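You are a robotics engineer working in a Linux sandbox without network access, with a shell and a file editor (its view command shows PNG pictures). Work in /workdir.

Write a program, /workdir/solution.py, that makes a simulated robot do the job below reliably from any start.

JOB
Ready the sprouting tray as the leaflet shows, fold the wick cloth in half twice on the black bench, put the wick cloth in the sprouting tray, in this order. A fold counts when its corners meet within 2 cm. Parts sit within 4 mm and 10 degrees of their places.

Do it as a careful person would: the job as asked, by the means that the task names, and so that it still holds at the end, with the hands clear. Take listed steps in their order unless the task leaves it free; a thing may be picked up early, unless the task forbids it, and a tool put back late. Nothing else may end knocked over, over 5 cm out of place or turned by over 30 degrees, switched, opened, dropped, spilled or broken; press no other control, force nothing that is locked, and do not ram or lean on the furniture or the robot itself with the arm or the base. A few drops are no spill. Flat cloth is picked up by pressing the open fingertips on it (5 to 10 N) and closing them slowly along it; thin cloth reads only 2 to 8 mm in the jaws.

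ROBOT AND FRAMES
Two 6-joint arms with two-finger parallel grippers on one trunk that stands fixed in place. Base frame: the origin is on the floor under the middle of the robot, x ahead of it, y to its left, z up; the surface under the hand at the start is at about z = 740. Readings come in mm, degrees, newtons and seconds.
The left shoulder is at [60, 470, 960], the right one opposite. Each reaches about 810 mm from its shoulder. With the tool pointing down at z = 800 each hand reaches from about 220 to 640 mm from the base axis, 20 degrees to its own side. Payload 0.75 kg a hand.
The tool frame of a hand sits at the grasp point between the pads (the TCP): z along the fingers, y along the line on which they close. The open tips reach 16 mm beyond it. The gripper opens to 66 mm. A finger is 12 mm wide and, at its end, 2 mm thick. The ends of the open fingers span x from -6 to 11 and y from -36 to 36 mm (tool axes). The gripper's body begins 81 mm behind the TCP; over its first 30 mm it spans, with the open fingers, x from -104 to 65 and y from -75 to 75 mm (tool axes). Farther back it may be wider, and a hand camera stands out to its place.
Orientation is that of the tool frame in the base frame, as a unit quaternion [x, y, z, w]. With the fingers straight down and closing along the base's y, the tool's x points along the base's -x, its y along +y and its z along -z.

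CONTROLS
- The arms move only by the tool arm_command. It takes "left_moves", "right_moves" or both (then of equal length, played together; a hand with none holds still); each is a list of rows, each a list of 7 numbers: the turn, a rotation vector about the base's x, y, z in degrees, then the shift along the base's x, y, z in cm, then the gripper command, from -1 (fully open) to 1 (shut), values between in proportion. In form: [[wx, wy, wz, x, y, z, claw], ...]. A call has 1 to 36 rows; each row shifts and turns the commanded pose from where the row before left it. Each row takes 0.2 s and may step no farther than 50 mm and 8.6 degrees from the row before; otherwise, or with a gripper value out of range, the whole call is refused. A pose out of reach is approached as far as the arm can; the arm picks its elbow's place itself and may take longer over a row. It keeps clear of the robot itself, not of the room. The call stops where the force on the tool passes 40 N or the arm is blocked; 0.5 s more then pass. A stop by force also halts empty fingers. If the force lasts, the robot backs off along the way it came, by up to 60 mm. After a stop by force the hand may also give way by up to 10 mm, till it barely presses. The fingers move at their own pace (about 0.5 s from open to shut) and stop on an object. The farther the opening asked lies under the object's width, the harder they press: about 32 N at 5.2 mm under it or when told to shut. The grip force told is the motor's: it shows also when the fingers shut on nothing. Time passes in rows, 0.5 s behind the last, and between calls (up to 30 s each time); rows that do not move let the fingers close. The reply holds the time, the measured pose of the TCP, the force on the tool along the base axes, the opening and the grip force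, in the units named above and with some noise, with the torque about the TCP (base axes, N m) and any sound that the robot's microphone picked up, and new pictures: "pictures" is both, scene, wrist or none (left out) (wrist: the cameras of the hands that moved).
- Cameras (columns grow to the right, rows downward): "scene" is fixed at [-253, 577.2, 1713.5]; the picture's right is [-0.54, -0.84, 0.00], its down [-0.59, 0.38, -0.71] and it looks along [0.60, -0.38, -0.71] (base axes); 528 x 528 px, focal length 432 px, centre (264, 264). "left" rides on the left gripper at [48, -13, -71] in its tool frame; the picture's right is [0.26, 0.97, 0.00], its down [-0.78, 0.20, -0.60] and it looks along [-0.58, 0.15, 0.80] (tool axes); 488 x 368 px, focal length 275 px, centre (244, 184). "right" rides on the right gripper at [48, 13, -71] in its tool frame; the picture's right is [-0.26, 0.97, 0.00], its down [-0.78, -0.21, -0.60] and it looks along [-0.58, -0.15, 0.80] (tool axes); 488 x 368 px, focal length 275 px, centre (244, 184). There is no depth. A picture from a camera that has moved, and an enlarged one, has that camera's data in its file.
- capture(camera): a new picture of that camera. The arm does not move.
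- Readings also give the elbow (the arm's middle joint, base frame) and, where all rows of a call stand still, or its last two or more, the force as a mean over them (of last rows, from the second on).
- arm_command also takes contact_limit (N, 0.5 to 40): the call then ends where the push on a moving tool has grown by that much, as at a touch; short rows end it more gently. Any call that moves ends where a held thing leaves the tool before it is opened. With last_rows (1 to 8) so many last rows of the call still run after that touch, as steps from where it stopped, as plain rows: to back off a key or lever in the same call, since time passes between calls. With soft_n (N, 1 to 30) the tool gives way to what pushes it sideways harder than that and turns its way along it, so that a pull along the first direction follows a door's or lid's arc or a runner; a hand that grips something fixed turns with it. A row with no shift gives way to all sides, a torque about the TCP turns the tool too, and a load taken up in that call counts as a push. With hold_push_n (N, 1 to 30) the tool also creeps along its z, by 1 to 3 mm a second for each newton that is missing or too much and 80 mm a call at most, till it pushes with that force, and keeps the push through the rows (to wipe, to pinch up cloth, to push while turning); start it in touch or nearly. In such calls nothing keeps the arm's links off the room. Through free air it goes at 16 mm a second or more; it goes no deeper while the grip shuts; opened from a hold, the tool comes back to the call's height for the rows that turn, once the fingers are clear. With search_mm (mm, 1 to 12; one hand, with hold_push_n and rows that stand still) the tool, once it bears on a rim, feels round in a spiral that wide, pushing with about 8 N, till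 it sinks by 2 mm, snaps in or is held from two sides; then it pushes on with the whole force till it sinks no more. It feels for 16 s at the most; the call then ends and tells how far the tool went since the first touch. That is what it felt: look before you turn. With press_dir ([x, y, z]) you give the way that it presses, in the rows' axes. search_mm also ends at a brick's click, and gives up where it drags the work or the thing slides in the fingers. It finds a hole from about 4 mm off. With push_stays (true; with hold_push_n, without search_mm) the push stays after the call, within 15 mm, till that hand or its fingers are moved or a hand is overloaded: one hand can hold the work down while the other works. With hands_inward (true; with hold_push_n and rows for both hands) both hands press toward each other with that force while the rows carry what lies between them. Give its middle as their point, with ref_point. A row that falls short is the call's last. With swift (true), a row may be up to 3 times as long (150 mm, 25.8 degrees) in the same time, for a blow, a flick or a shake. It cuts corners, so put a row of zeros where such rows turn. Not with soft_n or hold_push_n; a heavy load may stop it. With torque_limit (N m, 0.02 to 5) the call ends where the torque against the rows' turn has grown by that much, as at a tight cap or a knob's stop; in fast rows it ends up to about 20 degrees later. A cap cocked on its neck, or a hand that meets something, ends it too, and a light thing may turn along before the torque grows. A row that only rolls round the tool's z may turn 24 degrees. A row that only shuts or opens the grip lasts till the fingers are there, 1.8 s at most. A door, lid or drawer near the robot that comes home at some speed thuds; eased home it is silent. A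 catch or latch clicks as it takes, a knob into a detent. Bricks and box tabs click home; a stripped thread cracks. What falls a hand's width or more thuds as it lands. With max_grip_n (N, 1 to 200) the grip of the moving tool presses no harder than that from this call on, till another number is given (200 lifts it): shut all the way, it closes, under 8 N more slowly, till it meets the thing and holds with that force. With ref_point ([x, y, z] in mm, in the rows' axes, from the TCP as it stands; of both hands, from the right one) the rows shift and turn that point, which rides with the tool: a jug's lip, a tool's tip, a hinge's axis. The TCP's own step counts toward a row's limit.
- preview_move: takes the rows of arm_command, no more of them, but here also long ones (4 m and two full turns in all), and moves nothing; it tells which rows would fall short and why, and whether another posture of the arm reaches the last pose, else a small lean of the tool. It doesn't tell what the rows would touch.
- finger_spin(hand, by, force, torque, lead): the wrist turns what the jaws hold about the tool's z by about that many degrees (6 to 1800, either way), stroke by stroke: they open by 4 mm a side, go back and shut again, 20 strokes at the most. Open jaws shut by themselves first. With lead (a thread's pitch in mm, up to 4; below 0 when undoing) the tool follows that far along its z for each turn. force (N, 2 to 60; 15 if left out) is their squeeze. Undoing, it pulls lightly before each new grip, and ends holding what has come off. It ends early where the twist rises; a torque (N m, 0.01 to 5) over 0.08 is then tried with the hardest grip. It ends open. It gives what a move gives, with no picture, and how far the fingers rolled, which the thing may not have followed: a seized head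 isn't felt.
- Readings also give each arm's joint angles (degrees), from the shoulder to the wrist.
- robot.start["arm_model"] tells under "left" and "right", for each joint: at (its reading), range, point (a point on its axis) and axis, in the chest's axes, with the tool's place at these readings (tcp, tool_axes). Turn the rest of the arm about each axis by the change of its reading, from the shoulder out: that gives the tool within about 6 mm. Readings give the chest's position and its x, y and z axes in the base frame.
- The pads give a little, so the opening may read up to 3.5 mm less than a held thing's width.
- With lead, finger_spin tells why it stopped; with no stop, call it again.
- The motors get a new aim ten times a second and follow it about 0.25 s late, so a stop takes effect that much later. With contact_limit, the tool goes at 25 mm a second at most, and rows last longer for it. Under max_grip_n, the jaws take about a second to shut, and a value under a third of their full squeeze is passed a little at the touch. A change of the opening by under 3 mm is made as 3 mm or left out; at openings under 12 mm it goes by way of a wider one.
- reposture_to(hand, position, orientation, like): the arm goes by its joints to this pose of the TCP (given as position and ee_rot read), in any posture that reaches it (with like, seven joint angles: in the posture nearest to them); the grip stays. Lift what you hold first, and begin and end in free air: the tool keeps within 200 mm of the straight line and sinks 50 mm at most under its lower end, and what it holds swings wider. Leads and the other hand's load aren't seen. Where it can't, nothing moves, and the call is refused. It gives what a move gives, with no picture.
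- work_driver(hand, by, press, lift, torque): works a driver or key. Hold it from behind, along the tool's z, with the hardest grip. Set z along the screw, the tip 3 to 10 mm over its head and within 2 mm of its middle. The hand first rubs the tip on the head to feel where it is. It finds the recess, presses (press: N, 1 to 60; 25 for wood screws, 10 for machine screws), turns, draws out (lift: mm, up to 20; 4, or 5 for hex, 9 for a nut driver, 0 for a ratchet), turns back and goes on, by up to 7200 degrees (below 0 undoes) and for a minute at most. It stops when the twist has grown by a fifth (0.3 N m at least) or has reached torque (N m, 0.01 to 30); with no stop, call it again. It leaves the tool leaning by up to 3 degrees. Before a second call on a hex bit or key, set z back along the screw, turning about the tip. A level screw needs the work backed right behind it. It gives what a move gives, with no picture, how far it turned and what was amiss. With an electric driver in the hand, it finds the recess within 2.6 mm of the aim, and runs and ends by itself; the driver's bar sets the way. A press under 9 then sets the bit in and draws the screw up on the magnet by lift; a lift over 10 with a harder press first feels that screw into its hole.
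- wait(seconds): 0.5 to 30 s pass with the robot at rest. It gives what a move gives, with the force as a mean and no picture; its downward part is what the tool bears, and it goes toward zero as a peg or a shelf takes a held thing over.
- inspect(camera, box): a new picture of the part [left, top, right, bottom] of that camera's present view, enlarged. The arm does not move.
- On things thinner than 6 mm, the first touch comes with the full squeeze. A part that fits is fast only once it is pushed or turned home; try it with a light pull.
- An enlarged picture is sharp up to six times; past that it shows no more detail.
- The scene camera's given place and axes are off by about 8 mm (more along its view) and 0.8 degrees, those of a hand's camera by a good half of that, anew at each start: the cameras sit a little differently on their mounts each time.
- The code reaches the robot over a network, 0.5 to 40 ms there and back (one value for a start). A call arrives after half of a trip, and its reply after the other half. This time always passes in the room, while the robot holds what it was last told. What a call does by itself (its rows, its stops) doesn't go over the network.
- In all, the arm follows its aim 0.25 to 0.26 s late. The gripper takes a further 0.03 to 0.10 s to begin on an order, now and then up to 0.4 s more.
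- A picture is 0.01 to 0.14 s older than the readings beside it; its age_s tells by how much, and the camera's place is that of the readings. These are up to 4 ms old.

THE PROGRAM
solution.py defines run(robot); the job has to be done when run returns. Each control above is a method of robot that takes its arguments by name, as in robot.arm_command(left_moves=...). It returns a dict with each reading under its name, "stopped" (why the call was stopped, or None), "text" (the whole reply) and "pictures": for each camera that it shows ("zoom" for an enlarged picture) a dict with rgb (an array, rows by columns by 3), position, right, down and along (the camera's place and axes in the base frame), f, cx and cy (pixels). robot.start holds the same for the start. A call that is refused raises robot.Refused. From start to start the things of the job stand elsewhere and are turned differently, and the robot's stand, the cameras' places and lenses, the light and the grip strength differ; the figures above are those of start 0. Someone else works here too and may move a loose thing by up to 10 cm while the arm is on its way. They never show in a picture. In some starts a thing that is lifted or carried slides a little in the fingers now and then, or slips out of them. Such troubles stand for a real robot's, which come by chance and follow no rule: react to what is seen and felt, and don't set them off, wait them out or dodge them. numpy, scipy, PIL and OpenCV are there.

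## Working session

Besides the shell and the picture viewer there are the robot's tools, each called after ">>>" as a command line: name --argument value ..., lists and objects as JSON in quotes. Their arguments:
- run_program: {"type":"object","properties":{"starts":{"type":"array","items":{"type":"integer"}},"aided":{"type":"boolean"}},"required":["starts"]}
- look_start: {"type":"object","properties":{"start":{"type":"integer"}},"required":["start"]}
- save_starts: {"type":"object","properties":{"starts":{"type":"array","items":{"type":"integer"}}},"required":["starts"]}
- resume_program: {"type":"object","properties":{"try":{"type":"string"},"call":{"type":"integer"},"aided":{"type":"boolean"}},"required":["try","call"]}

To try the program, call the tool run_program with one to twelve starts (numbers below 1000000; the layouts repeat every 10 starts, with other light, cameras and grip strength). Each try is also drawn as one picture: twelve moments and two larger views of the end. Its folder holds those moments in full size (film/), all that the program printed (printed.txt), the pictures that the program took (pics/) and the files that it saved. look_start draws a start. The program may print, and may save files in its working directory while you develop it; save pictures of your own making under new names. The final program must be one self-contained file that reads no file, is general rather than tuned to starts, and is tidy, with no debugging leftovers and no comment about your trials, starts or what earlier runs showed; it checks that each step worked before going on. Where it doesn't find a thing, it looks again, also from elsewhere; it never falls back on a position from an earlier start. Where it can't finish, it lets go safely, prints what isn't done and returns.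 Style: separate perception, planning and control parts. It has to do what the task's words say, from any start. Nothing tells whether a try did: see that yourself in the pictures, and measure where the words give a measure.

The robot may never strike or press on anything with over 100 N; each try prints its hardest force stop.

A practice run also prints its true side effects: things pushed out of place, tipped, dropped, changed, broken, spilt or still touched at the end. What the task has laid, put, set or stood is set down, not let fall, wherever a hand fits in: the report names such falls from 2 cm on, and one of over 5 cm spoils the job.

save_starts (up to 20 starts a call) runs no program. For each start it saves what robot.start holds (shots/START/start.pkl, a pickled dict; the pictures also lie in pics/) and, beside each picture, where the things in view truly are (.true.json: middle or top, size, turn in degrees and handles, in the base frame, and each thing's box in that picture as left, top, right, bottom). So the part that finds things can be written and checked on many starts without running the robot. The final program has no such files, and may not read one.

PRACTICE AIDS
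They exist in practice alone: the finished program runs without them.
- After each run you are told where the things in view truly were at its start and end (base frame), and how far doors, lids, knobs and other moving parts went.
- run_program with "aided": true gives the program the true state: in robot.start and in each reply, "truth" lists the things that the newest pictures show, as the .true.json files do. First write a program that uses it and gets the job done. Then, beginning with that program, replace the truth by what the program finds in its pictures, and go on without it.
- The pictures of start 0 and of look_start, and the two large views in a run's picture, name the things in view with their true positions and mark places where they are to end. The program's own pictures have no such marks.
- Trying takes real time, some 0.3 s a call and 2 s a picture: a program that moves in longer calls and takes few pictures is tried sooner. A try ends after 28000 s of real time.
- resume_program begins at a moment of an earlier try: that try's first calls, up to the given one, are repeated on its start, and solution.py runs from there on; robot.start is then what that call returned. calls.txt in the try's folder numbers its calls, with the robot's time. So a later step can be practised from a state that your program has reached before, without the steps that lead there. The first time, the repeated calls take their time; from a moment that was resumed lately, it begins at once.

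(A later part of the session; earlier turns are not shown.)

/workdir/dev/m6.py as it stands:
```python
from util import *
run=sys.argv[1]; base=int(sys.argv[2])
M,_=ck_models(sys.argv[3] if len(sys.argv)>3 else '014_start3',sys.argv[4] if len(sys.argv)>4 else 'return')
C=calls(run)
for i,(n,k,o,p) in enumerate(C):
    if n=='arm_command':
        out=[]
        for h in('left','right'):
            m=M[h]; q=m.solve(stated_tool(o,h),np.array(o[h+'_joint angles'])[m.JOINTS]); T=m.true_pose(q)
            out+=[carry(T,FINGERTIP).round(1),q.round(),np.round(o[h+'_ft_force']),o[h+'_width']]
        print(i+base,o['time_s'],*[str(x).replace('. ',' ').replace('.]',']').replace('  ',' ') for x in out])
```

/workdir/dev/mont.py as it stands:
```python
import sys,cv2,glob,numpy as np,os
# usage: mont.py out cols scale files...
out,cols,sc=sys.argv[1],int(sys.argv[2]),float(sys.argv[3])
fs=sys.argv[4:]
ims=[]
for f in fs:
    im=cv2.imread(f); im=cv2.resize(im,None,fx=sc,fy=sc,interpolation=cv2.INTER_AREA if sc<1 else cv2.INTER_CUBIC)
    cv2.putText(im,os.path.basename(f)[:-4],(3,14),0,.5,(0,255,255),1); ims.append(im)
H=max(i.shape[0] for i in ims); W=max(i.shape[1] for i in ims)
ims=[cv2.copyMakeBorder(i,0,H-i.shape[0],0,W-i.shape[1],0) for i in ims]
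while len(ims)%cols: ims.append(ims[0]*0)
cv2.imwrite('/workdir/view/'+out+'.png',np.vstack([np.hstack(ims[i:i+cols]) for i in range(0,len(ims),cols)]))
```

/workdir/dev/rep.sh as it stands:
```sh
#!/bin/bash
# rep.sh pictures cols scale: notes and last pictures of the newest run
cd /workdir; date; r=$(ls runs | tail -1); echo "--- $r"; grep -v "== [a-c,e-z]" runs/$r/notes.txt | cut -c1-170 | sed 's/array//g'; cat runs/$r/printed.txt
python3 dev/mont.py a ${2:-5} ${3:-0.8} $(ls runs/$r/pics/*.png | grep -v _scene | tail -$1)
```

```bash
cd /workdir && dev/rep.sh 20 5 0.7
```

```text
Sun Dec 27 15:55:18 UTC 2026
--- 071_start17
[22 26s]    TRUE [[325,97,741],[333,-206,741],[637,-203,741],[629,99,741]] top 742 open 1.00 spread 433
[22 26s] bench edge 271.00
[25 31s] cloth [483.7 -53.7 741.5] 1.00 1.00
[25 31s]   corner [329.1  95.6 741.5] [327.1  97.5 741.5]
[25 31s]   corner [633.  100.9 741.5] [633.7 101.9 741.5]
[25 31s]   hem [480.5  94.2 741.5]
[25 31s]   corner [ 334.4 -208.3  741.5] [ 331.7 -201.7  741.5]
[25 31s]   corner [ 638.3 -203.   741.5] [ 636.3 -198.5  741.5]
[25 31s]   hem [ 484.  -205.9  741.5]
[28 35s] in place 1.00
[33 47s] pinched (([-0.5, -0.7, -1.8]), 4.2) (([ 0.6,  3.4, -1. ]), 4.0)
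[34 53s] moved [ 0.5 -2.7 -6.1  0.2  0.7 -0.9] [ 0.6  1.  -3.6 -1.3  0.7  0.8]
[35 53s]    TRUE [[651,77,756],[565,-213,756],[566,-221,769],[673,61,768]] top 902 open 0.14 spread 310
[36 57s] moved [-3.6  0.2 -1.7  0.5  0.7 -0.7] [ 0.2 -1.3  0.1 -1.  -0.4  0.6]
[37 57s]    TRUE [[635,84,741],[542,-204,741],[541,-207,742],[631,81,742]] top 774 open 0.50 spread 306
[41 65s] pressed [-2.4 -1.8 -2.9 -0.1  0.3 -0.2] [-1.6 -1.6  9.8]
[42 71s] swung [527.7 120.  752.9] [291.4  52.  742.4] [287.   56.  744.5] [ -3.5 -11.4  13.3]
[43 71s]    TRUE [[558,-9,741],[257,-16,740],[253,-16,741],[553,-4,742]] top 765 open 0.50 spread 305
[47 77s]    TRUE [[559,-13,741],[256,-17,740],[252,-17,741],[554,-9,742]] top 756 open 0.53 spread 307
[48 77s] halved [402.2  57.8 741.5] 2.00 0.98
[49 77s] == done first 
[50 77s] == done gate 
[52 84s]   overhang left [254.9 135.  741.5] 270.00 [288.  132.9 741.5] 15.13
[53 84s]   overhang right [251.5 -14.  741.5] 264.50 [282.5 -13.5 741.5] 12.98
[57 94s] pressed [-1.3  3.  -2.9  0.2  0.3  0. ] [-3.4 -8.5  8.5]
[58 95s] slid [ 6.4 -4.2 -2.8 -0.2 -0.2 -0.8] [ 7.8 10.4  2.2]
[59 96s] slid [-0.9 -1.4 -2.8 -0.5  0.  -0.8] [-1.8 -9.9  7.8]
[63 103s]    TRUE [[546,-20,741],[245,-18,732],[242,-18,731],[541,-16,742]] top 756 open 0.52 spread 304
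[63 103s]   overhang left [243.7 141.7 741.5] 270.00 [288.  129.  741.5] 26.26
[64 103s]   overhang right [238.3 -18.6 741.5] 265.00 [283.  -13.6 741.5] 26.71
[65 103s]    text: left hand would fall short: row 1 (row 1: the arm would meet the robot's body; short by 6.0 mm and 0.0 degrees; no clear posture reaches the last pose 
[66 103s]   lean 42.00 0.00
[67 103s]    text: right hand would fall short: row 1 (row 1: the arm would meet the robot's body; short by 21.0 mm and 1.0 degrees; no clear posture reaches the last pos
[68 103s]    text: right hand would fall short: row 1 (row 1: the arm would meet the robot's body; short by 14.0 mm and 0.0 degrees; no clear posture reaches the last pos
[69 103s]   lean 42.00 -3.00
[72 109s]    TRUE [[546,-20,741],[245,-18,732],[242,-18,732],[541,-16,742]] top 756 open 0.52 spread 304
[73 109s] at [-8.2  1.4 -0.8] [-14.9  -0.   -0.8]
[75 120s]    TRUE [[545,-20,741],[259,2,749],[259,2,749],[540,-16,742]] top 762 open 0.50 spread 287
[76 120s] closed (([ 2.5, -0.1, -0.2]), 2.2) (([-1.5,  2. ,  0. ]), 2.2)
[78 131s] moved [-0.2 -1.6 -7.9  1.9  0.5 -0.9] [-1.4  2.8 -6.8 -2.7  0.3  0.8]
[79 131s]    TRUE [[545,-20,741],[467,6,845],[470,1,855],[540,-16,742]] top 855 open 0.27 spread 82
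[80 131s]   far corner [537.7 129.  741.5] [540.3 131.5 741.5]
[80 131s]   far corner [532.3 -13.6 741.5] [542.  -14.2 741.5]
[81 134s] moved [-2.6 -2.1 -8.4  2.3  1.  -0.8] [-0.6  5.1 -4.  -2.2  0.3  0.7]
[82 135s] moved [-4.3 -4.3 -6.3  2.3  0.8 -1.1] [-6.9  6.  -9.5 -2.9  1.1  1. ]
[83 135s]    TRUE [[547,-19,741],[519,-4,761],[523,-10,772],[542,-16,742]] top 780 open 0.27 spread 32
[84 135s] landed (([518.7,  98.1, 759. ]), ([520.4, 100.3, 765.8])) (([519.4,  10.6, 753. ]), ([525.9,   9.8, 763.1]))
[88 146s]    text: right hand out of reach, approached as far as the arm can: row 13 (row 13: joint 2 at its end (1 is at the shoulder); short by 2.0 mm and 3.0 degrees)
[90 153s]    TRUE [[550,-40,741],[523,-26,753],[534,-41,747],[545,-36,742]] top 779 open 0.27 spread 30
[90 153s] folded [470.9  39.  741.5] 87.52 0.81
[90 153s]   corner [540.7 -37.1 741.5] [547.1 -33.1 741.5]
[91 153s] == done second 
```

View /workdir/view/a.png

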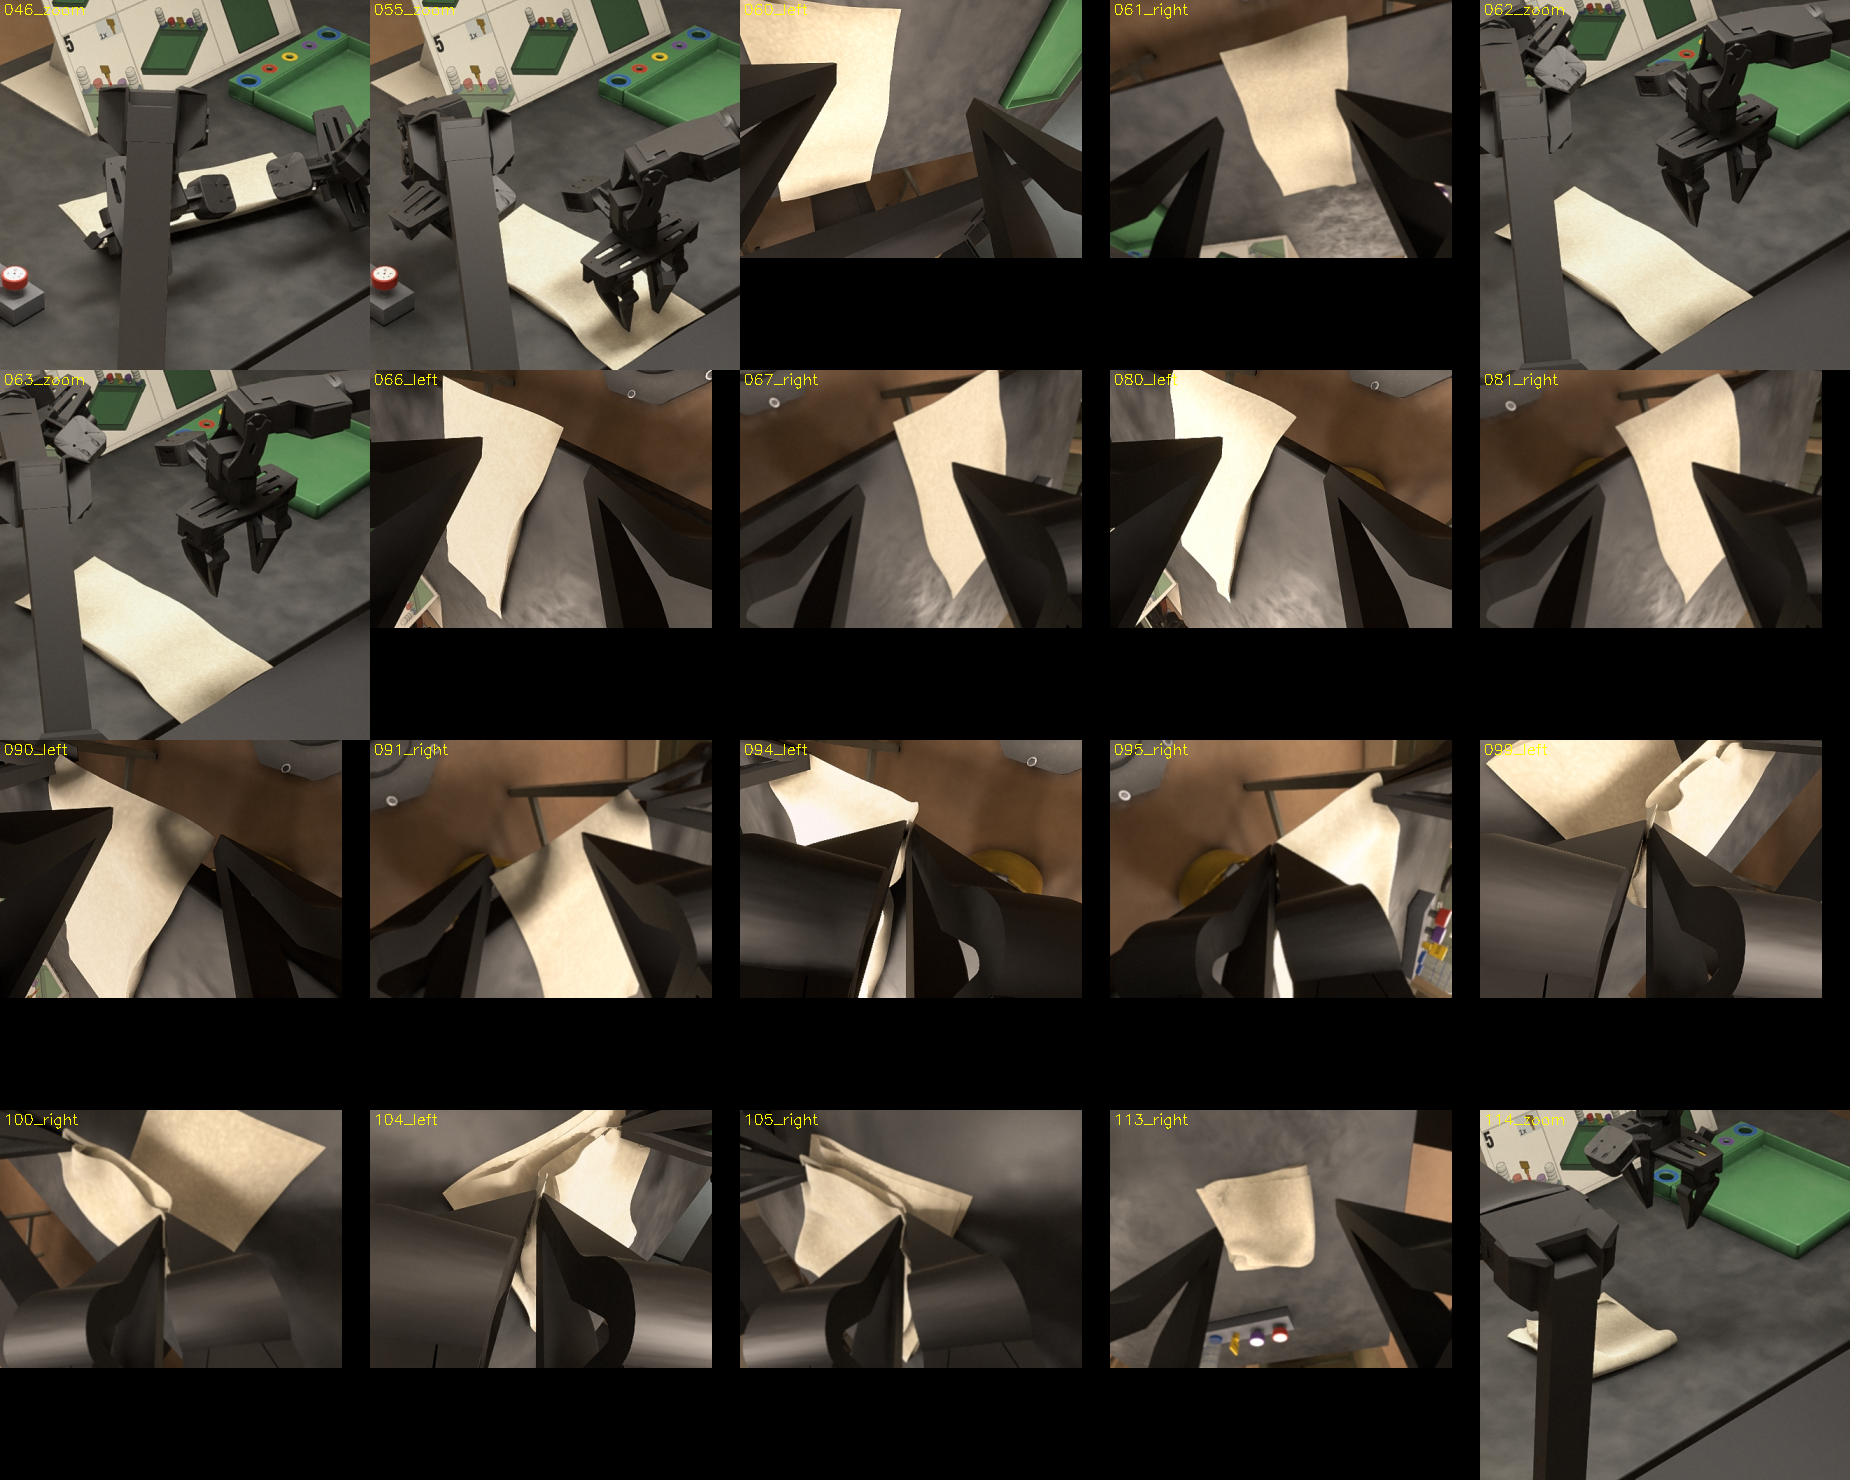

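```bash
cd /workdir && python3 - <<'E'
import cv2,numpy as np,glob
fs=['runs/071_start17/pics/%s.png'%n for n in('091_right','095_right','094_left','090_left','100_right','099_left','105_right','104_left')]
ims=[]
for f in fs:
    im=cv2.imread(f)[0:250,100:400]; im=(255*(im/255.)**0.6).astype(np.uint8); im=cv2.resize(im,None,fx=1.6,fy=1.6,interpolation=cv2.INTER_CUBIC); cv2.putText(im,f[-13:-4],(3,14),0,.5,(0,255,255),1); ims.append(im)
cv2.imwrite('view/a.png',np.vstack([np.hstack(ims[:4]),np.hstack(ims[4:])]))
E
sed -n '62,92p' runs/071_start17/calls.txt | tr '\n' ';'; cd dev; python3 m6.py 071_start17 20 063_start17 survey | tail -16 | cut -c1-170
```

```text
62 103.3 s arm_command;63 103.3 s capture;64 103.6 s capture;65 103.8 s preview_move;66 103.8 s preview_move;67 103.9 s preview_move;68 103.9 s preview_move;69 104.0 s preview_move;70 106.6 s arm_command;71 109.0 s arm_command;72 109.0 s capture;73 109.1 s capture;74 120.0 s arm_command;75 120.1 s capture;76 120.2 s capture;77 128.4 s arm_command;78 131.3 s arm_command;79 131.4 s capture;80 131.4 s capture;81 134.3 s arm_command;82 135.3 s arm_command;83 135.3 s capture;84 135.4 s capture;85 137.9 s arm_command;86 140.7 s arm_command;87 142.5 s arm_command;88 146.3 s arm_command;89 153.2 s arm_command;90 153.2 s capture;91 153.5 s inspect;59 96.3 [389.3 395.5 983.6] [ 12 -2 104  1 79 -1] [-4 -0 -2] 51.9 [294.2 40.1 741.6] [65 58 53 -2 70 66] [ -2 -10  8] 45.5
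60 97.2 [389.5 395.4 983.6] [ 12 -2 104  1 79 -1] [-4 -0 -2] 51.9 [294.4 40.4 741.5] [65 58 53 -2 69 66] [ 4 6 10] 45.3
61 99.2 [389.6 395.5 983.8] [ 12 -2 104  1 79 -1] [-4 -0 -1] 51.9 [294.4 39 767.5] [65 56 53 -2 73 66] [ 1 1 -4] 45.5
62 103.3 [254.6 168.5 790.1] [ 40 15 141 99 29 -53] [0 1 4] 51.9 [256.9 -42.9 798.4] [ 55 25 121 92 22 -30] [2 0 2] 51.5
70 106.6 [246.3 139.2 746 ] [ 44 28 138 120 34 -74] [-2 4 5] 51.9 [241.6 -15.8 741.5] [ 58 37 115 105 26 -44] [-2 -4 4] 51.5
71 109.0 [250.6 112.5 742.1] [ 47 30 133 117 32 -68] [-13 10 14] 51.7 [238.7 12.3 739.3] [ 60 40 109 98 25 -35] [-14 -14 14] 51.5
74 120.0 [261.6 110.9 742.8] [ 47 30 132 117 32 -68] [-1 0 3] 2.2 [252.5 14.5 740.1] [ 58 40 107 97 25 -35] [-2 -1 3] 2.2
77 128.4 [424.6 101.6 856.6] [ 28 29 106 77 47 74] [-8 2 2] 2.2 [419.6 20.2 853.8] [41 39 87 72 39 92] [-4 -4 2] 2.2
78 131.3 [471.6 100.3 837.7] [ 30 36 87 47 49 135] [-8 4 1] 2.2 [467.5 19.5 836 ] [ 41 48 63 36 50 158] [-8 -9 2] 2.2
81 134.3 [517.4 98.5 756.8] [ 26 52 76 58 49 137] [-8 3 4] 2.2 [525.1 14.6 758.6] [ 36 66 48 47 51 161] [-1 1 3] 2.2
82 135.3 [518.7 98.1 759 ] [ 26 52 75 58 49 138] [-0 -3 -2] 2.2 [519.4 10.6 753 ] [ 36 65 49 47 51 161] [12 11 -6] 2.4
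85 137.9 [523.6 102.4 759.9] [ 25 52 75 58 49 137] [-1 -0 -2] 16.3 [514.9 12.8 753.6] [ 36 65 49 47 51 161] [-9 -7 1] 16.3
86 140.7 [516.6 123.4 766.5] [ 23 49 80 58 51 135] [ 9 -4 -5] 36.3 [523.3 -15 761 ] [ 33 61 57 49 49 156] [11 9 -7] 36.7
87 142.5 [522.9 141 824.6] [ 21 41 83 58 53 136] [10 -4 -4] 36.3 [526.9 -28.7 824.1] [ 31 53 62 51 53 155] [11 7 -4] 36.7
88 146.3 [489.9 205.8 945.4] [ 21 30 70 26 83 125] [11 -4 -1] 66.0 [493.5 -38.4 874.9] [ 35 68 13 28 97 130] [-3 -3 2] 65.8
89 153.2 [383.5 397.1 995.5] [ 12 -2 103  2 83 -2] [ 7 -2 1] 66.0 [432.8 -45 904.5] [ 49 58 23 -2 104 -42] [ 6 7 -1] 65.8
```

View /workdir/view/a.png

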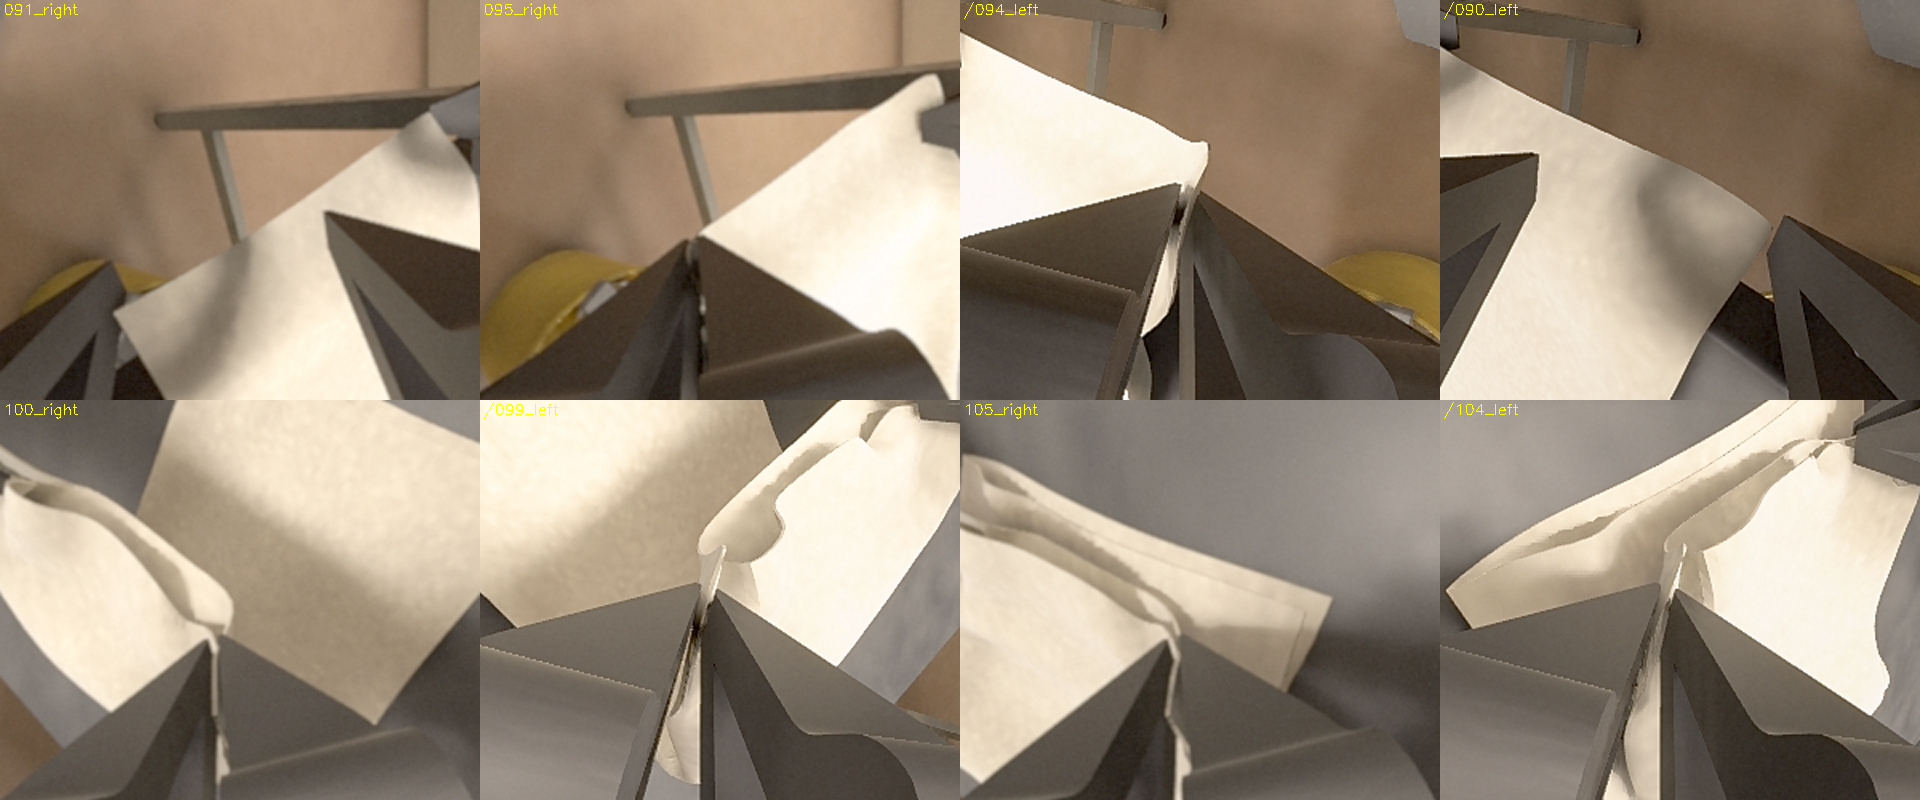

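```bash
cd /workdir && cat src/80_cloth.py
```

```text
# ============================================================================
# The job: folding the cloth and laying it in the tray
# ============================================================================

PINCH_OPENING = 46.0
PINCH_PUSH = 8.0
SLIDE_PUSH = 8.0
CREASE_PULL = 10.0      # how much farther apart the hands are sent than they pinched, to keep the crease taut
HOLDS_CLOTH = 0.5       # the least opening of jaws with cloth in them
OVERHANG = 26.0         # of the cloth over the bench's edge, where the fingers can take it by its faces
FLAP_LEAN = 40.0
SPRING = 2.0            # how far the turned half creeps on when it is let go
SIDE_SPRING = 4.0       # and how far it draws in


def check_cloth_held(hands):
    if any(hand.opening < HOLDS_CLOTH for hand in hands):
        raise Dropped("the wick cloth slipped out of the fingers")


def move_cloth(body, routes):
    """Move the hands that hold the cloth, and make sure that they got there with it."""
    stopped = body.move(routes, STEADY, pressing=True)
    note("moved", *(difference(hand.pose, poses[-1]) for hand, poses in routes.items()))
    check_cloth_held(routes)
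    if stopped:
        raise Trouble(f"a hand with the wick cloth was stopped ({stopped})")


def find_bench_edge(hand):
    """The x of the bench's edge next to the robot."""
    for x, y in ((310, 240), (260, 300), (380, 200)):
        hand.move(*over(hand, aimed([x, hand.sign * y, 900.0], -90.0 * hand.sign, 0.0)))
        edge = sight_bench_edge(hand.look(), [x - 25.0, hand.sign * (y - 20.0)], 45.0, 60.0)
        if edge is not None:
            return edge
    raise Trouble("the bench's edge was not found")


def find_open_cloth(body, cloth):
    """Each hand looks at the cloth from over its own side of it. Returns the cloth and the hands' pictures."""
    hands = list(body.hands.values())
    elsewhere = [[-90, 0, 0], [90, 90, 0], [0, -180, 0]]
    for hand in hands:
        hand.aperture = PINCH_OPENING
    for _ in range(6):
        lookouts = {hand: cloth.pose @ aimed([0.0, hand.sign * (OPEN[1] / 2 + 25), 190.0], -90.0 * hand.sign, 0.0)
                    for hand in hands}
        body.move({hand: over(hand, within_reach(hand, pose)) for hand, pose in lookouts.items()})
        pictures = {hand: hand.look() for hand in hands}
        found, share = sight_cloth(list(pictures.values()), cloth, 130.0, 45.0)
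        note("cloth", found.middle, yaw_of(found.pose), share)
        if share > 0.75:
            near = np.abs(difference(found.pose, cloth.pose) / [25, 25, 25, 10, 10, 10]).max() < 1.0
            cloth = Cloth(level_frame(found.middle, (yaw_of(found.pose) + 45.0) % 90.0 - 45.0), OPEN)
            if near:
                return cloth, pictures
        elif elsewhere:
            cloth = Cloth(shifted(cloth.pose, elsewhere.pop(0)), OPEN)
        else:
            break
    raise Trouble("the wick cloth was not found lying flat")


def corner_place(picture, corner, span):
    """Where a corner is by this picture, else where it is believed to be."""
    place = sight_corner(picture, corner, span)
    note("  corner", corner[:3, 3], place)
    return corner[:3, 3] if place is None else place


def side_grip(hand, cloth, picture):
    """The pose in which a hand pinches the middle of the edge on its own side."""
    near, far = (corner_place(picture, cloth.corner(along, hand.sign), 16.0) for along in (-1, 1))
    inward = heading(azimuth_of(far - near) - 90.0 * hand.sign)
    hem = sight_hem(picture, (near + far) / 2, inward, 14.0)
    note("  hem", hem)
    return eased(hand, aimed(hem + 10.0 * inward + UP, azimuth_of(inward), 0.0), -inward, 20.0)


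def pinch_up(body, cloth, grips):
    """Pinch the flat cloth with each hand in its pose, if it still lies there. Returns whether they all have it."""
    body.move({hand: [shifted(pose, UP * 30)] for hand, pose in grips.items()})
    pictures = {hand: hand.look() for hand in grips}
    note("in place", outline_share(pictures.values(), cloth))
    if outline_share(pictures.values(), cloth) < 0.5:
        return False
    body.move({hand: [shifted(pose, UP * 12)] for hand, pose in grips.items()}, SLOW)
    for hand, pose in grips.items():
        hand.settle(shifted(pose, UP * 10), level=1.5, height=4.0)
    body.move({hand: [pose] for hand, pose in grips.items()}, SLOW)
    body.pinch(list(grips), PINCH_PUSH)
    note("pinched", *((difference(hand.pose, pose)[:3], hand.opening) for hand, pose in grips.items()))
    if any(hand.opening < HOLDS_CLOTH for hand in grips):
        let_go(body, list(grips))
        return False
    return True


def let_go(body, hands, rise=70.0):
    body.set_openings({hand: 24.0 for hand in hands})
    body.move({hand: [within_reach(hand, shifted(hand.pose, UP * rise))] for hand in hands}, 2 * SLOW)


def find_folded_cloth(body, cloth):
    """The right hand looks for the folded cloth from over where it should be, then from elsewhere."""
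    left, right = body.hands.values()
    left.aperture = right.aperture = FULL_OPENING
    height = 90.0 + 0.55 * cloth.size[0]
    for span, place in ((45, (0, -65, height)), (130, (0, -130, 290)), (130, (90, -150, 250)), (130, (-70, -40, 290))):
        lookout = within_reach(right, aimed(cloth.middle + place, 90.0, 0.0))
        body.move({left: over(left, rest_pose(left)), right: over(right, lookout, 860.0)})
        picture = right.look()
        found, share = sight_cloth([picture], cloth, span, 12.0 + span / 4)
        note("folded", found.middle, yaw_of(found.pose), share)
        if share > 0.65:
            corner = found.corner(-1, -1)
            return Cloth(shifted(found.pose, corner_place(picture, corner, 20.0) - corner[:3, 3]), cloth.size)
    raise Trouble("the wick cloth was not found lying neatly folded")


def crease_pose(hand, crease, length, roll):
    """The hand at its end of the crease, whose frame lies at the left end, with the fingers rolled toward the hems."""
    end = aimed([0.0, 0.0 if hand.sign > 0 else -length, 0.0], -90.0 * hand.sign, 0.0)
    return eased(hand, crease @ leaned(end, [0.0, -roll, 0.0]), [0, hand.sign, 0], 20.0)


def press_on_cloth(hand, pose):
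    """Set the open fingertips on the cloth from above, and lean on it till the hand's load is taken away."""
    hand.move(pose, speed=SLOW)
    hand.load = -SLIDE_PUSH
    hand.body.follow({hand: [hand.pose] * 2}, pressing=True)
    note("pressed", difference(hand.pose, pose), hand.force)


def swing_halved(body, pivot, length):
    """The left hand keeps its pinch while the right one presses on the other end and draws it to the bench's edge."""
    left, right = body.hands.values()
    touch = aimed([62.0, 42.0 - length, 3.0], 90.0, 0.0)
    creases = [level_frame(pivot + [16 * (done ** 2 - 1), 9 * (done - 1), 0], -20 - 70 * done)
               for done in np.linspace(0, 1, 7)]
    right.set_opening(24.0)
    right.move(backed(right.pose, 30.0), shifted(creases[0] @ touch, UP * 35), speed=FAST, opening=PINCH_OPENING)
    press_on_cloth(right, creases[0] @ touch)
    body.move({left: [crease_pose(left, shifted(crease, UP * (20 - 1.5 * index)), length, 36 - 4 * index)
                      for index, crease in enumerate(creases[1:])],
               right: [within_reach(right, crease @ touch) for crease in creases[1:]]}, STEADY, pressing=True)
    note("swung", left.tip, right.tip, carry(creases[-1] @ touch, FINGERTIP), right.force)
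    note("film", (500, -20, 770))
    right.load = 0.0
    left.set_opening(24.0)
    body.move({left: [backed(left.pose, 50.0)], right: [backed(right.pose, 50.0)]}, 2 * SLOW)


def fold_first(body, cloth, corner):
    """Lift the cloth by the middles of two edges, so that its halves hang together, and lay it down doubled.

    The fingers roll as it is laid, or the lower half would come out short. It is then swung round on the bench till
    the crease is on the left and two of its corners are at the given place. Returns the halved cloth.
    """
    left, right = hands = list(body.hands.values())
    for _ in range(4):
        cloth, pictures = find_open_cloth(body, cloth)
        if pinch_up(body, cloth, {hand: side_grip(hand, cloth, picture) for hand, picture in pictures.items()}):
            break
    else:
        raise Trouble("the wick cloth could not be pinched up")
    length, yaw = np.linalg.norm(left.tip - right.tip) + CREASE_PULL, azimuth_of(left.tip - right.tip) - 90.0
    pivot = np.array([corner[0] + length, corner[1] + 138.0, CLOTH_Z])

    def holding(hand, offset, turn, roll):
        return crease_pose(hand, level_frame(pivot + offset, turn), length, roll)

    lifting = [(left.tip - pivot + UP * 60, yaw, 0), ([56, -45, 160], -10, 30), ([126, -58, 155], -20, 62)]
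    laying = [([112, -53, 128], -20, 62), ([68, -38, 85], -20, 62), ([24, -22, 45], -20, 55), ([-16, -9, 22], -20, 40)]
    for path in (lifting, laying):
        move_cloth(body, {hand: [holding(hand, *stage) for stage in path] for hand in hands})
        note("film", (500, -20, 770))
    swing_halved(body, pivot, length)
    halved = Cloth(level_frame(pivot + [6.0 - length / 2, -63.0, 0.0], 0.0), HALVED)
    for hand in hands:
        hand.aperture = FULL_OPENING
    body.move({hand: [holding(hand, [10, -63, 150], -90, 0)] for hand in hands})
    found, share = sight_cloth([hand.look() for hand in hands], halved, 50.0, 15.0)
    note("halved", found.middle, yaw_of(found.pose), share)
    return found if share > 0.75 else find_folded_cloth(body, halved)


def slide_cloth(hand, corner, goal):
    """Press the open fingertips on the folded cloth, and slide its near right corner from one frame to another."""
    touch = level_frame([0, 0, 0], -45.0) @ aimed([56.0, 52.0, 3.0], 0.0, 0.0)
    start, end = (eased(hand, pose @ touch, (pose @ touch)[:3, 0], 25.0) for pose in (corner, goal))
    hand.aperture = PINCH_OPENING
    hand.move(*over(hand, shifted(start, UP * 35), 820.0))
    press_on_cloth(hand, start)
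    end = shifted(end, goal[:3, :3] @ corner[:3, :3].T @ (hand.tip - carry(start, FINGERTIP)) * [1, 1, 0])
    hand.move(end, speed=12.0, pressing=True)
    note("slid", difference(hand.pose, end), hand.force)
    lag = (carry(end, FINGERTIP) - hand.tip) * [1, 1, 0]
    if abs(lag[0]) > 2.0:
        hand.move(shifted(end, lag), speed=SLOW, pressing=True)
        note("slid", difference(hand.pose, end), hand.force)
    hand.body.follow({hand: [hand.pose] * 2}, pressing=True)
    hand.load = 0.0
    hand.shift(UP * 30, SLOW)


def flap_pose(hand, point, spin, lean=FLAP_LEAN, tilt=0.0):
    """The hand reaches in from its side of the cloth, rolled about its own axis by the spin."""
    return eased(hand, leaned(aimed(point, hand.sign * spin, tilt), [-hand.sign * lean, 0, 0]), [-1, 0, 0], 5.0)


def measure_overhang(body, corners, bench_edge):
    """Each hand looks at its corner from close by. Returns where each corner is and how far it overhangs."""
    routes = {}
    for hand, corner in corners.items():
        hand.aperture = 52.0
        routes[hand] = over(hand, flap_pose(hand, corner[:3, 3] + [16.0, hand.sign * 30.0, 48.0], 0.0), 850.0)
        routes[hand][1] = shifted(routes[hand][1], [0, hand.sign * 110.0 * (len(corners) - 1), 0])
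    body.move(routes)
    places, overhangs = {}, {}
    for hand, corner in corners.items():
        picture = hand.look()
        place = sight_corner(picture, corner, 24.0)
        if place is not None:
            edge = sight_bench_edge(picture, [bench_edge, place[1] + hand.sign * 25.0], 12.0, 36.0) or bench_edge
            side = sight_hem(picture, np.array([edge + 18.0, place[1], CLOTH_Z]), heading(-90.0 * hand.sign), 16.0)
            places[hand], overhangs[hand] = np.r_[place[0], side[1:]], edge - place[0]
            note("  overhang", hand.side, place, edge, side, overhangs[hand])
    return places, overhangs


def take_overhang(body, places, overhangs):
    """Each hand takes its overhanging corner by the faces. Returns whether they all have it.

    The right hand's corner is one of loose layers; the left hand's is on a crease.
    """
    bite, height = {"left": 18.0, "right": 26.0}, {"left": 3.0, "right": 0.0}
    grips = {}
    for hand, place in places.items():
        point = [place[0] + overhangs[hand] - 11.0, place[1] - hand.sign * bite[hand.side], BENCH_Z + height[hand.side]]
        for lean, tilt in ((42.0, 3.0), (42.0, 0.0), (42.0, -3.0), (38.0, -6.0), (30.0, -8.0)):
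            grips[hand] = flap_pose(hand, point, 0.0, lean, tilt)
            if hand.can_follow(shifted(grips[hand], [-15.0, hand.sign * 30.0, -3.0])):
                break
        note("  lean", lean, tilt)

    def off(back, out, up):
        return {hand: shifted(pose, [-back, hand.sign * out, up]) for hand, pose in grips.items()}

    def go(speed, *stages):
        body.move({hand: [stage[hand] for stage in stages] for hand in grips}, speed, pressing=stages[-1] is grips)

    go(1.5 * SLOW, off(12, 30, 32), off(12, 30, 2))
    go(SLOW, off(10, 2, 0), grips)
    note("at", *(difference(hand.pose, pose)[:3] for hand, pose in grips.items()), look=grips)
    body.set_openings({hand: SHUT for hand in grips}, 3)
    note("closed", *((difference(hand.pose, pose)[:3], hand.opening) for hand, pose in grips.items()), look=grips)
    if all(hand.opening > 2 * HOLDS_CLOTH for hand in grips):
        return True
    body.set_openings({hand: 40.0 for hand in grips})
    go(1.5 * SLOW, off(10, 2, 0), off(12, 34, 2), off(12, 34, 60))
    return False


def take_at_edge(body, cloth, hands, bench_edge, side):
    """Slide the folded cloth till its near end overhangs the bench's edge, and take it there by its corners.

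    side is the y to which its right side is brought if it has to go far. Returns the cloth and the corners' places.
    """
    left, right = body.hands.values()
    for _ in range(5):
        corner = cloth.corner(-1, -1)
        if abs(bench_edge - corner[0, 3] - OVERHANG) < 22.0 and abs(yaw_of(cloth.pose)) < 10.0:
            places, overhangs = measure_overhang(body, {hand: cloth.corner(-1, hand.sign) for hand in hands}, bench_edge)
            if len(places) < len(hands):
                cloth = find_folded_cloth(body, cloth)
                continue
            if 19.0 < overhangs[right] < 35.0 and 17.0 < overhangs.get(left, OVERHANG) < 42.0:
                if take_overhang(body, places, overhangs):
                    return cloth, places
                continue
            yaw = azimuth_of(places[left] - places[right]) - 90.0 if left in places else yaw_of(cloth.pose)
            corner = level_frame(places[right], yaw + 45.0)
            goal = level_frame(places[right] + [overhangs[right] - OVERHANG + 2.0, 0, 0], 45.0)
        else:
            goal = level_frame([bench_edge - OVERHANG - 1.0, side, CLOTH_Z], 45.0)
        if left in hands:
            left.move(*over(left, rest_pose(left)))
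        slide_cloth(right, corner, goal)
        cloth = Cloth(goal @ inverse(cloth.corner(-1, -1)) @ cloth.pose, cloth.size)
    raise Trouble("the wick cloth could not be taken at the bench's edge")


def fold_second(body, cloth, bench_edge, side):
    """Turn the overhanging end of the halved cloth over onto its other end. Returns the quartered cloth."""
    left, right = hands = list(body.hands.values())
    cloth, corners = take_at_edge(body, cloth, hands, bench_edge, side)
    along, across = cloth.pose[:3, :2].T
    starts = {hand: hand.tip for hand in hands}
    far = {hand: corners[hand] + along * (HALVED[0] - 10.0) for hand in hands}

    def swung(hand, angle):
        forward = (far[hand] + corners[hand] - 2 * starts[hand]) @ along - SPRING
        travel = forward * along + ((far[right] - corners[right]) @ across - SIDE_SPRING) * across + UP * 23.0
        point = starts[hand] + travel * (1 - np.cos(np.radians(angle))) / 2 + UP * 110 * np.sin(np.radians(angle))
        slack = np.interp(angle, (0, 30, 130, 180), (0, 6, 6, 6 if hand is left else 0))
        spin = np.interp(angle, (0, 90, 130, 160, 180), (0, 85, 138, 150, 153))
        lean = np.interp(angle, (0, 60, 95, 130, 180), (FLAP_LEAN, 62, 62, FLAP_LEAN, 46))
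        return flap_pose(hand, point - hand.sign * slack * across, spin, lean)

    move_cloth(body, {hand: [swung(hand, angle) for angle in (2, *range(15, 130, 15), 130)] for hand in hands})
    pictures = {hand: hand.look() for hand in hands}
    for hand, other in ((left, right), (right, left)):
        corner = level_frame(far[hand], yaw_of(cloth.corner(1, hand.sign)))
        seen = sight_corner(pictures[hand], corner, 25.0)
        note("  far corner", far[hand], seen)
        far[hand] = corner_place(pictures[other], corner, 25.0) if seen is None else seen
    move_cloth(body, {hand: [swung(hand, angle) for angle in (145, 160, 172, 180)] for hand in hands})
    ends = {hand: swung(hand, 180) for hand in hands}
    lags = {hand: (carry(pose, FINGERTIP) - hand.tip) * [1, 1, 0] for hand, pose in ends.items()}
    if np.abs(lags[right]).max() > 2.5:
        move_cloth(body, {hand: [shifted(pose, lags[hand])] for hand, pose in ends.items()})
    note("landed", *((hand.tip, carry(ends[hand], FINGERTIP)) for hand in hands), look=hands)
    body.set_openings({hand: 16.0 for hand in hands})
    body.move({hand: [shifted(pose, [0, hand.sign * 24, 10])] for hand, pose in ends.items()}, SLOW, opening=36.0)
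    body.move({hand: [shifted(pose, [0, hand.sign * 40, 60])] for hand, pose in ends.items()}, STEADY)
    middle = (far[left] + far[right]) / 2 - along * QUARTERED[0] / 2
    return find_folded_cloth(body, Cloth(level_frame(middle, yaw_of(cloth.pose) + 90.0), QUARTERED))


def basin_of(tray):
    return tray.pose @ level_frame([-131.5, 0.0, 4.0], 0.0)


def trail(basin, distance, height):
    """A point of the way by which the cloth's corners are drawn into the basin, at a distance from its end."""
    return carry(basin, np.array([32.0, -68.0, height]) + distance * heading(126.0))


def draw_into_basin(hand, basin, tray_moved):
    """Draw the cloth, held by its four loose corners, over the rim into the basin, unless the tray is moved."""
    start, turn = hand.tip, 90.0 + yaw_of(basin)

    def drawing(point, azimuth, lean):
        return eased(hand, leaned(aimed(point, azimuth, 0.0), heading(azimuth) * lean), [-1, 0, 0], 20.0)

    move_cloth(hand.body, {hand: [drawing(start + [0, -15, 20], 5, 42), drawing(start + [12, -60, 45], 30, 35),
                                  drawing(trail(basin, 250, 48), 0.75 * turn, 30)]})
    if tray_moved():
        hand.move(drawing(hand.tip * [1, 1, 0] + [40.0, 30.0, BENCH_Z + 14.0], 0.75 * turn, 15), speed=STEADY)
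    else:
        move_cloth(hand.body, {hand: [drawing(trail(basin, 170, 48), turn, 25), drawing(trail(basin, 70, 36), turn, 15),
                                      drawing(trail(basin, 0, 11), turn, 0)]})


def put_in_tray(body, cloth, tray, bench_edge, watch):
    """Take the quartered cloth by its four loose corners, lay it in the tray's basin and see that it lies there."""
    hand = body.hands["right"]
    for _ in range(3):
        if watch.tray_moved():
            watch.find_tray(hand)
        basin = basin_of(tray)
        take_at_edge(body, cloth, [hand], bench_edge, np.clip(trail(basin, 260, 0)[1] + 80.0, -160.0, -80.0))
        try:
            draw_into_basin(hand, basin, watch.tray_moved)
        except Dropped:
            pass
        note("drawn", look=[hand])
        away = -unit(hand.pose[:3, 1] * [1, 1, 0])
        pose = level_frame(np.r_[hand.tip[:2], CLOTH_Z], azimuth_of(away) + 90.0) @ level_frame([62.0, 45.0, 0.0], 0.0)
        hand.set_opening(18.0)
        hand.move(shifted(hand.pose, 6 * away + 12 * UP), shifted(hand.pose, 8 * away + 60 * UP), speed=1.5 * SLOW)
        note("film", (450, -380, 760))
        cloth = find_folded_cloth(body, Cloth(pose, QUARTERED))
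        miss = carry(inverse(basin), cloth.middle)[:2]
        note("laid", miss, yaw_of(cloth.pose) - yaw_of(basin))
        if np.abs(miss).max() < 45.0 and not watch.tray_moved():
            return
        if np.abs(miss).max() < 170.0:
            break
    raise Trouble("the wick cloth does not lie within the tray")


class Watch:
    """Keeps the fixed camera on the tray while the hands are busy elsewhere."""

    def __init__(self, body, tray):
        self.body, self.tray = body, tray
        self.seen = np.uint8(0)
        self.alarm = False
        self.reset()

    def reset(self):
        self.tray_moved()
        self.alarm = False

    def tray_moved(self):
        """Whether the tray's green has shown up, since the last reset, where it had not been."""
        picture = Picture(self.body.call("capture", camera="scene")["pictures"]["scene"])
        green = colour_mask(picture, "green").astype(np.uint8)
        note("new green", covered_area(picture, green > self.seen, basin_of(self.tray)[:3, 3], 210.0))
        self.alarm |= covered_area(picture, green > self.seen, basin_of(self.tray)[:3, 3], 210.0) > 2000.0
        self.seen = self.seen | cv2.dilate(green, np.ones((5, 5)))
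        return self.alarm

    def find_tray(self, hand):
        search(hand, self.tray)
        hand.move(*over(hand, rest_pose(hand)))
        self.reset()
```

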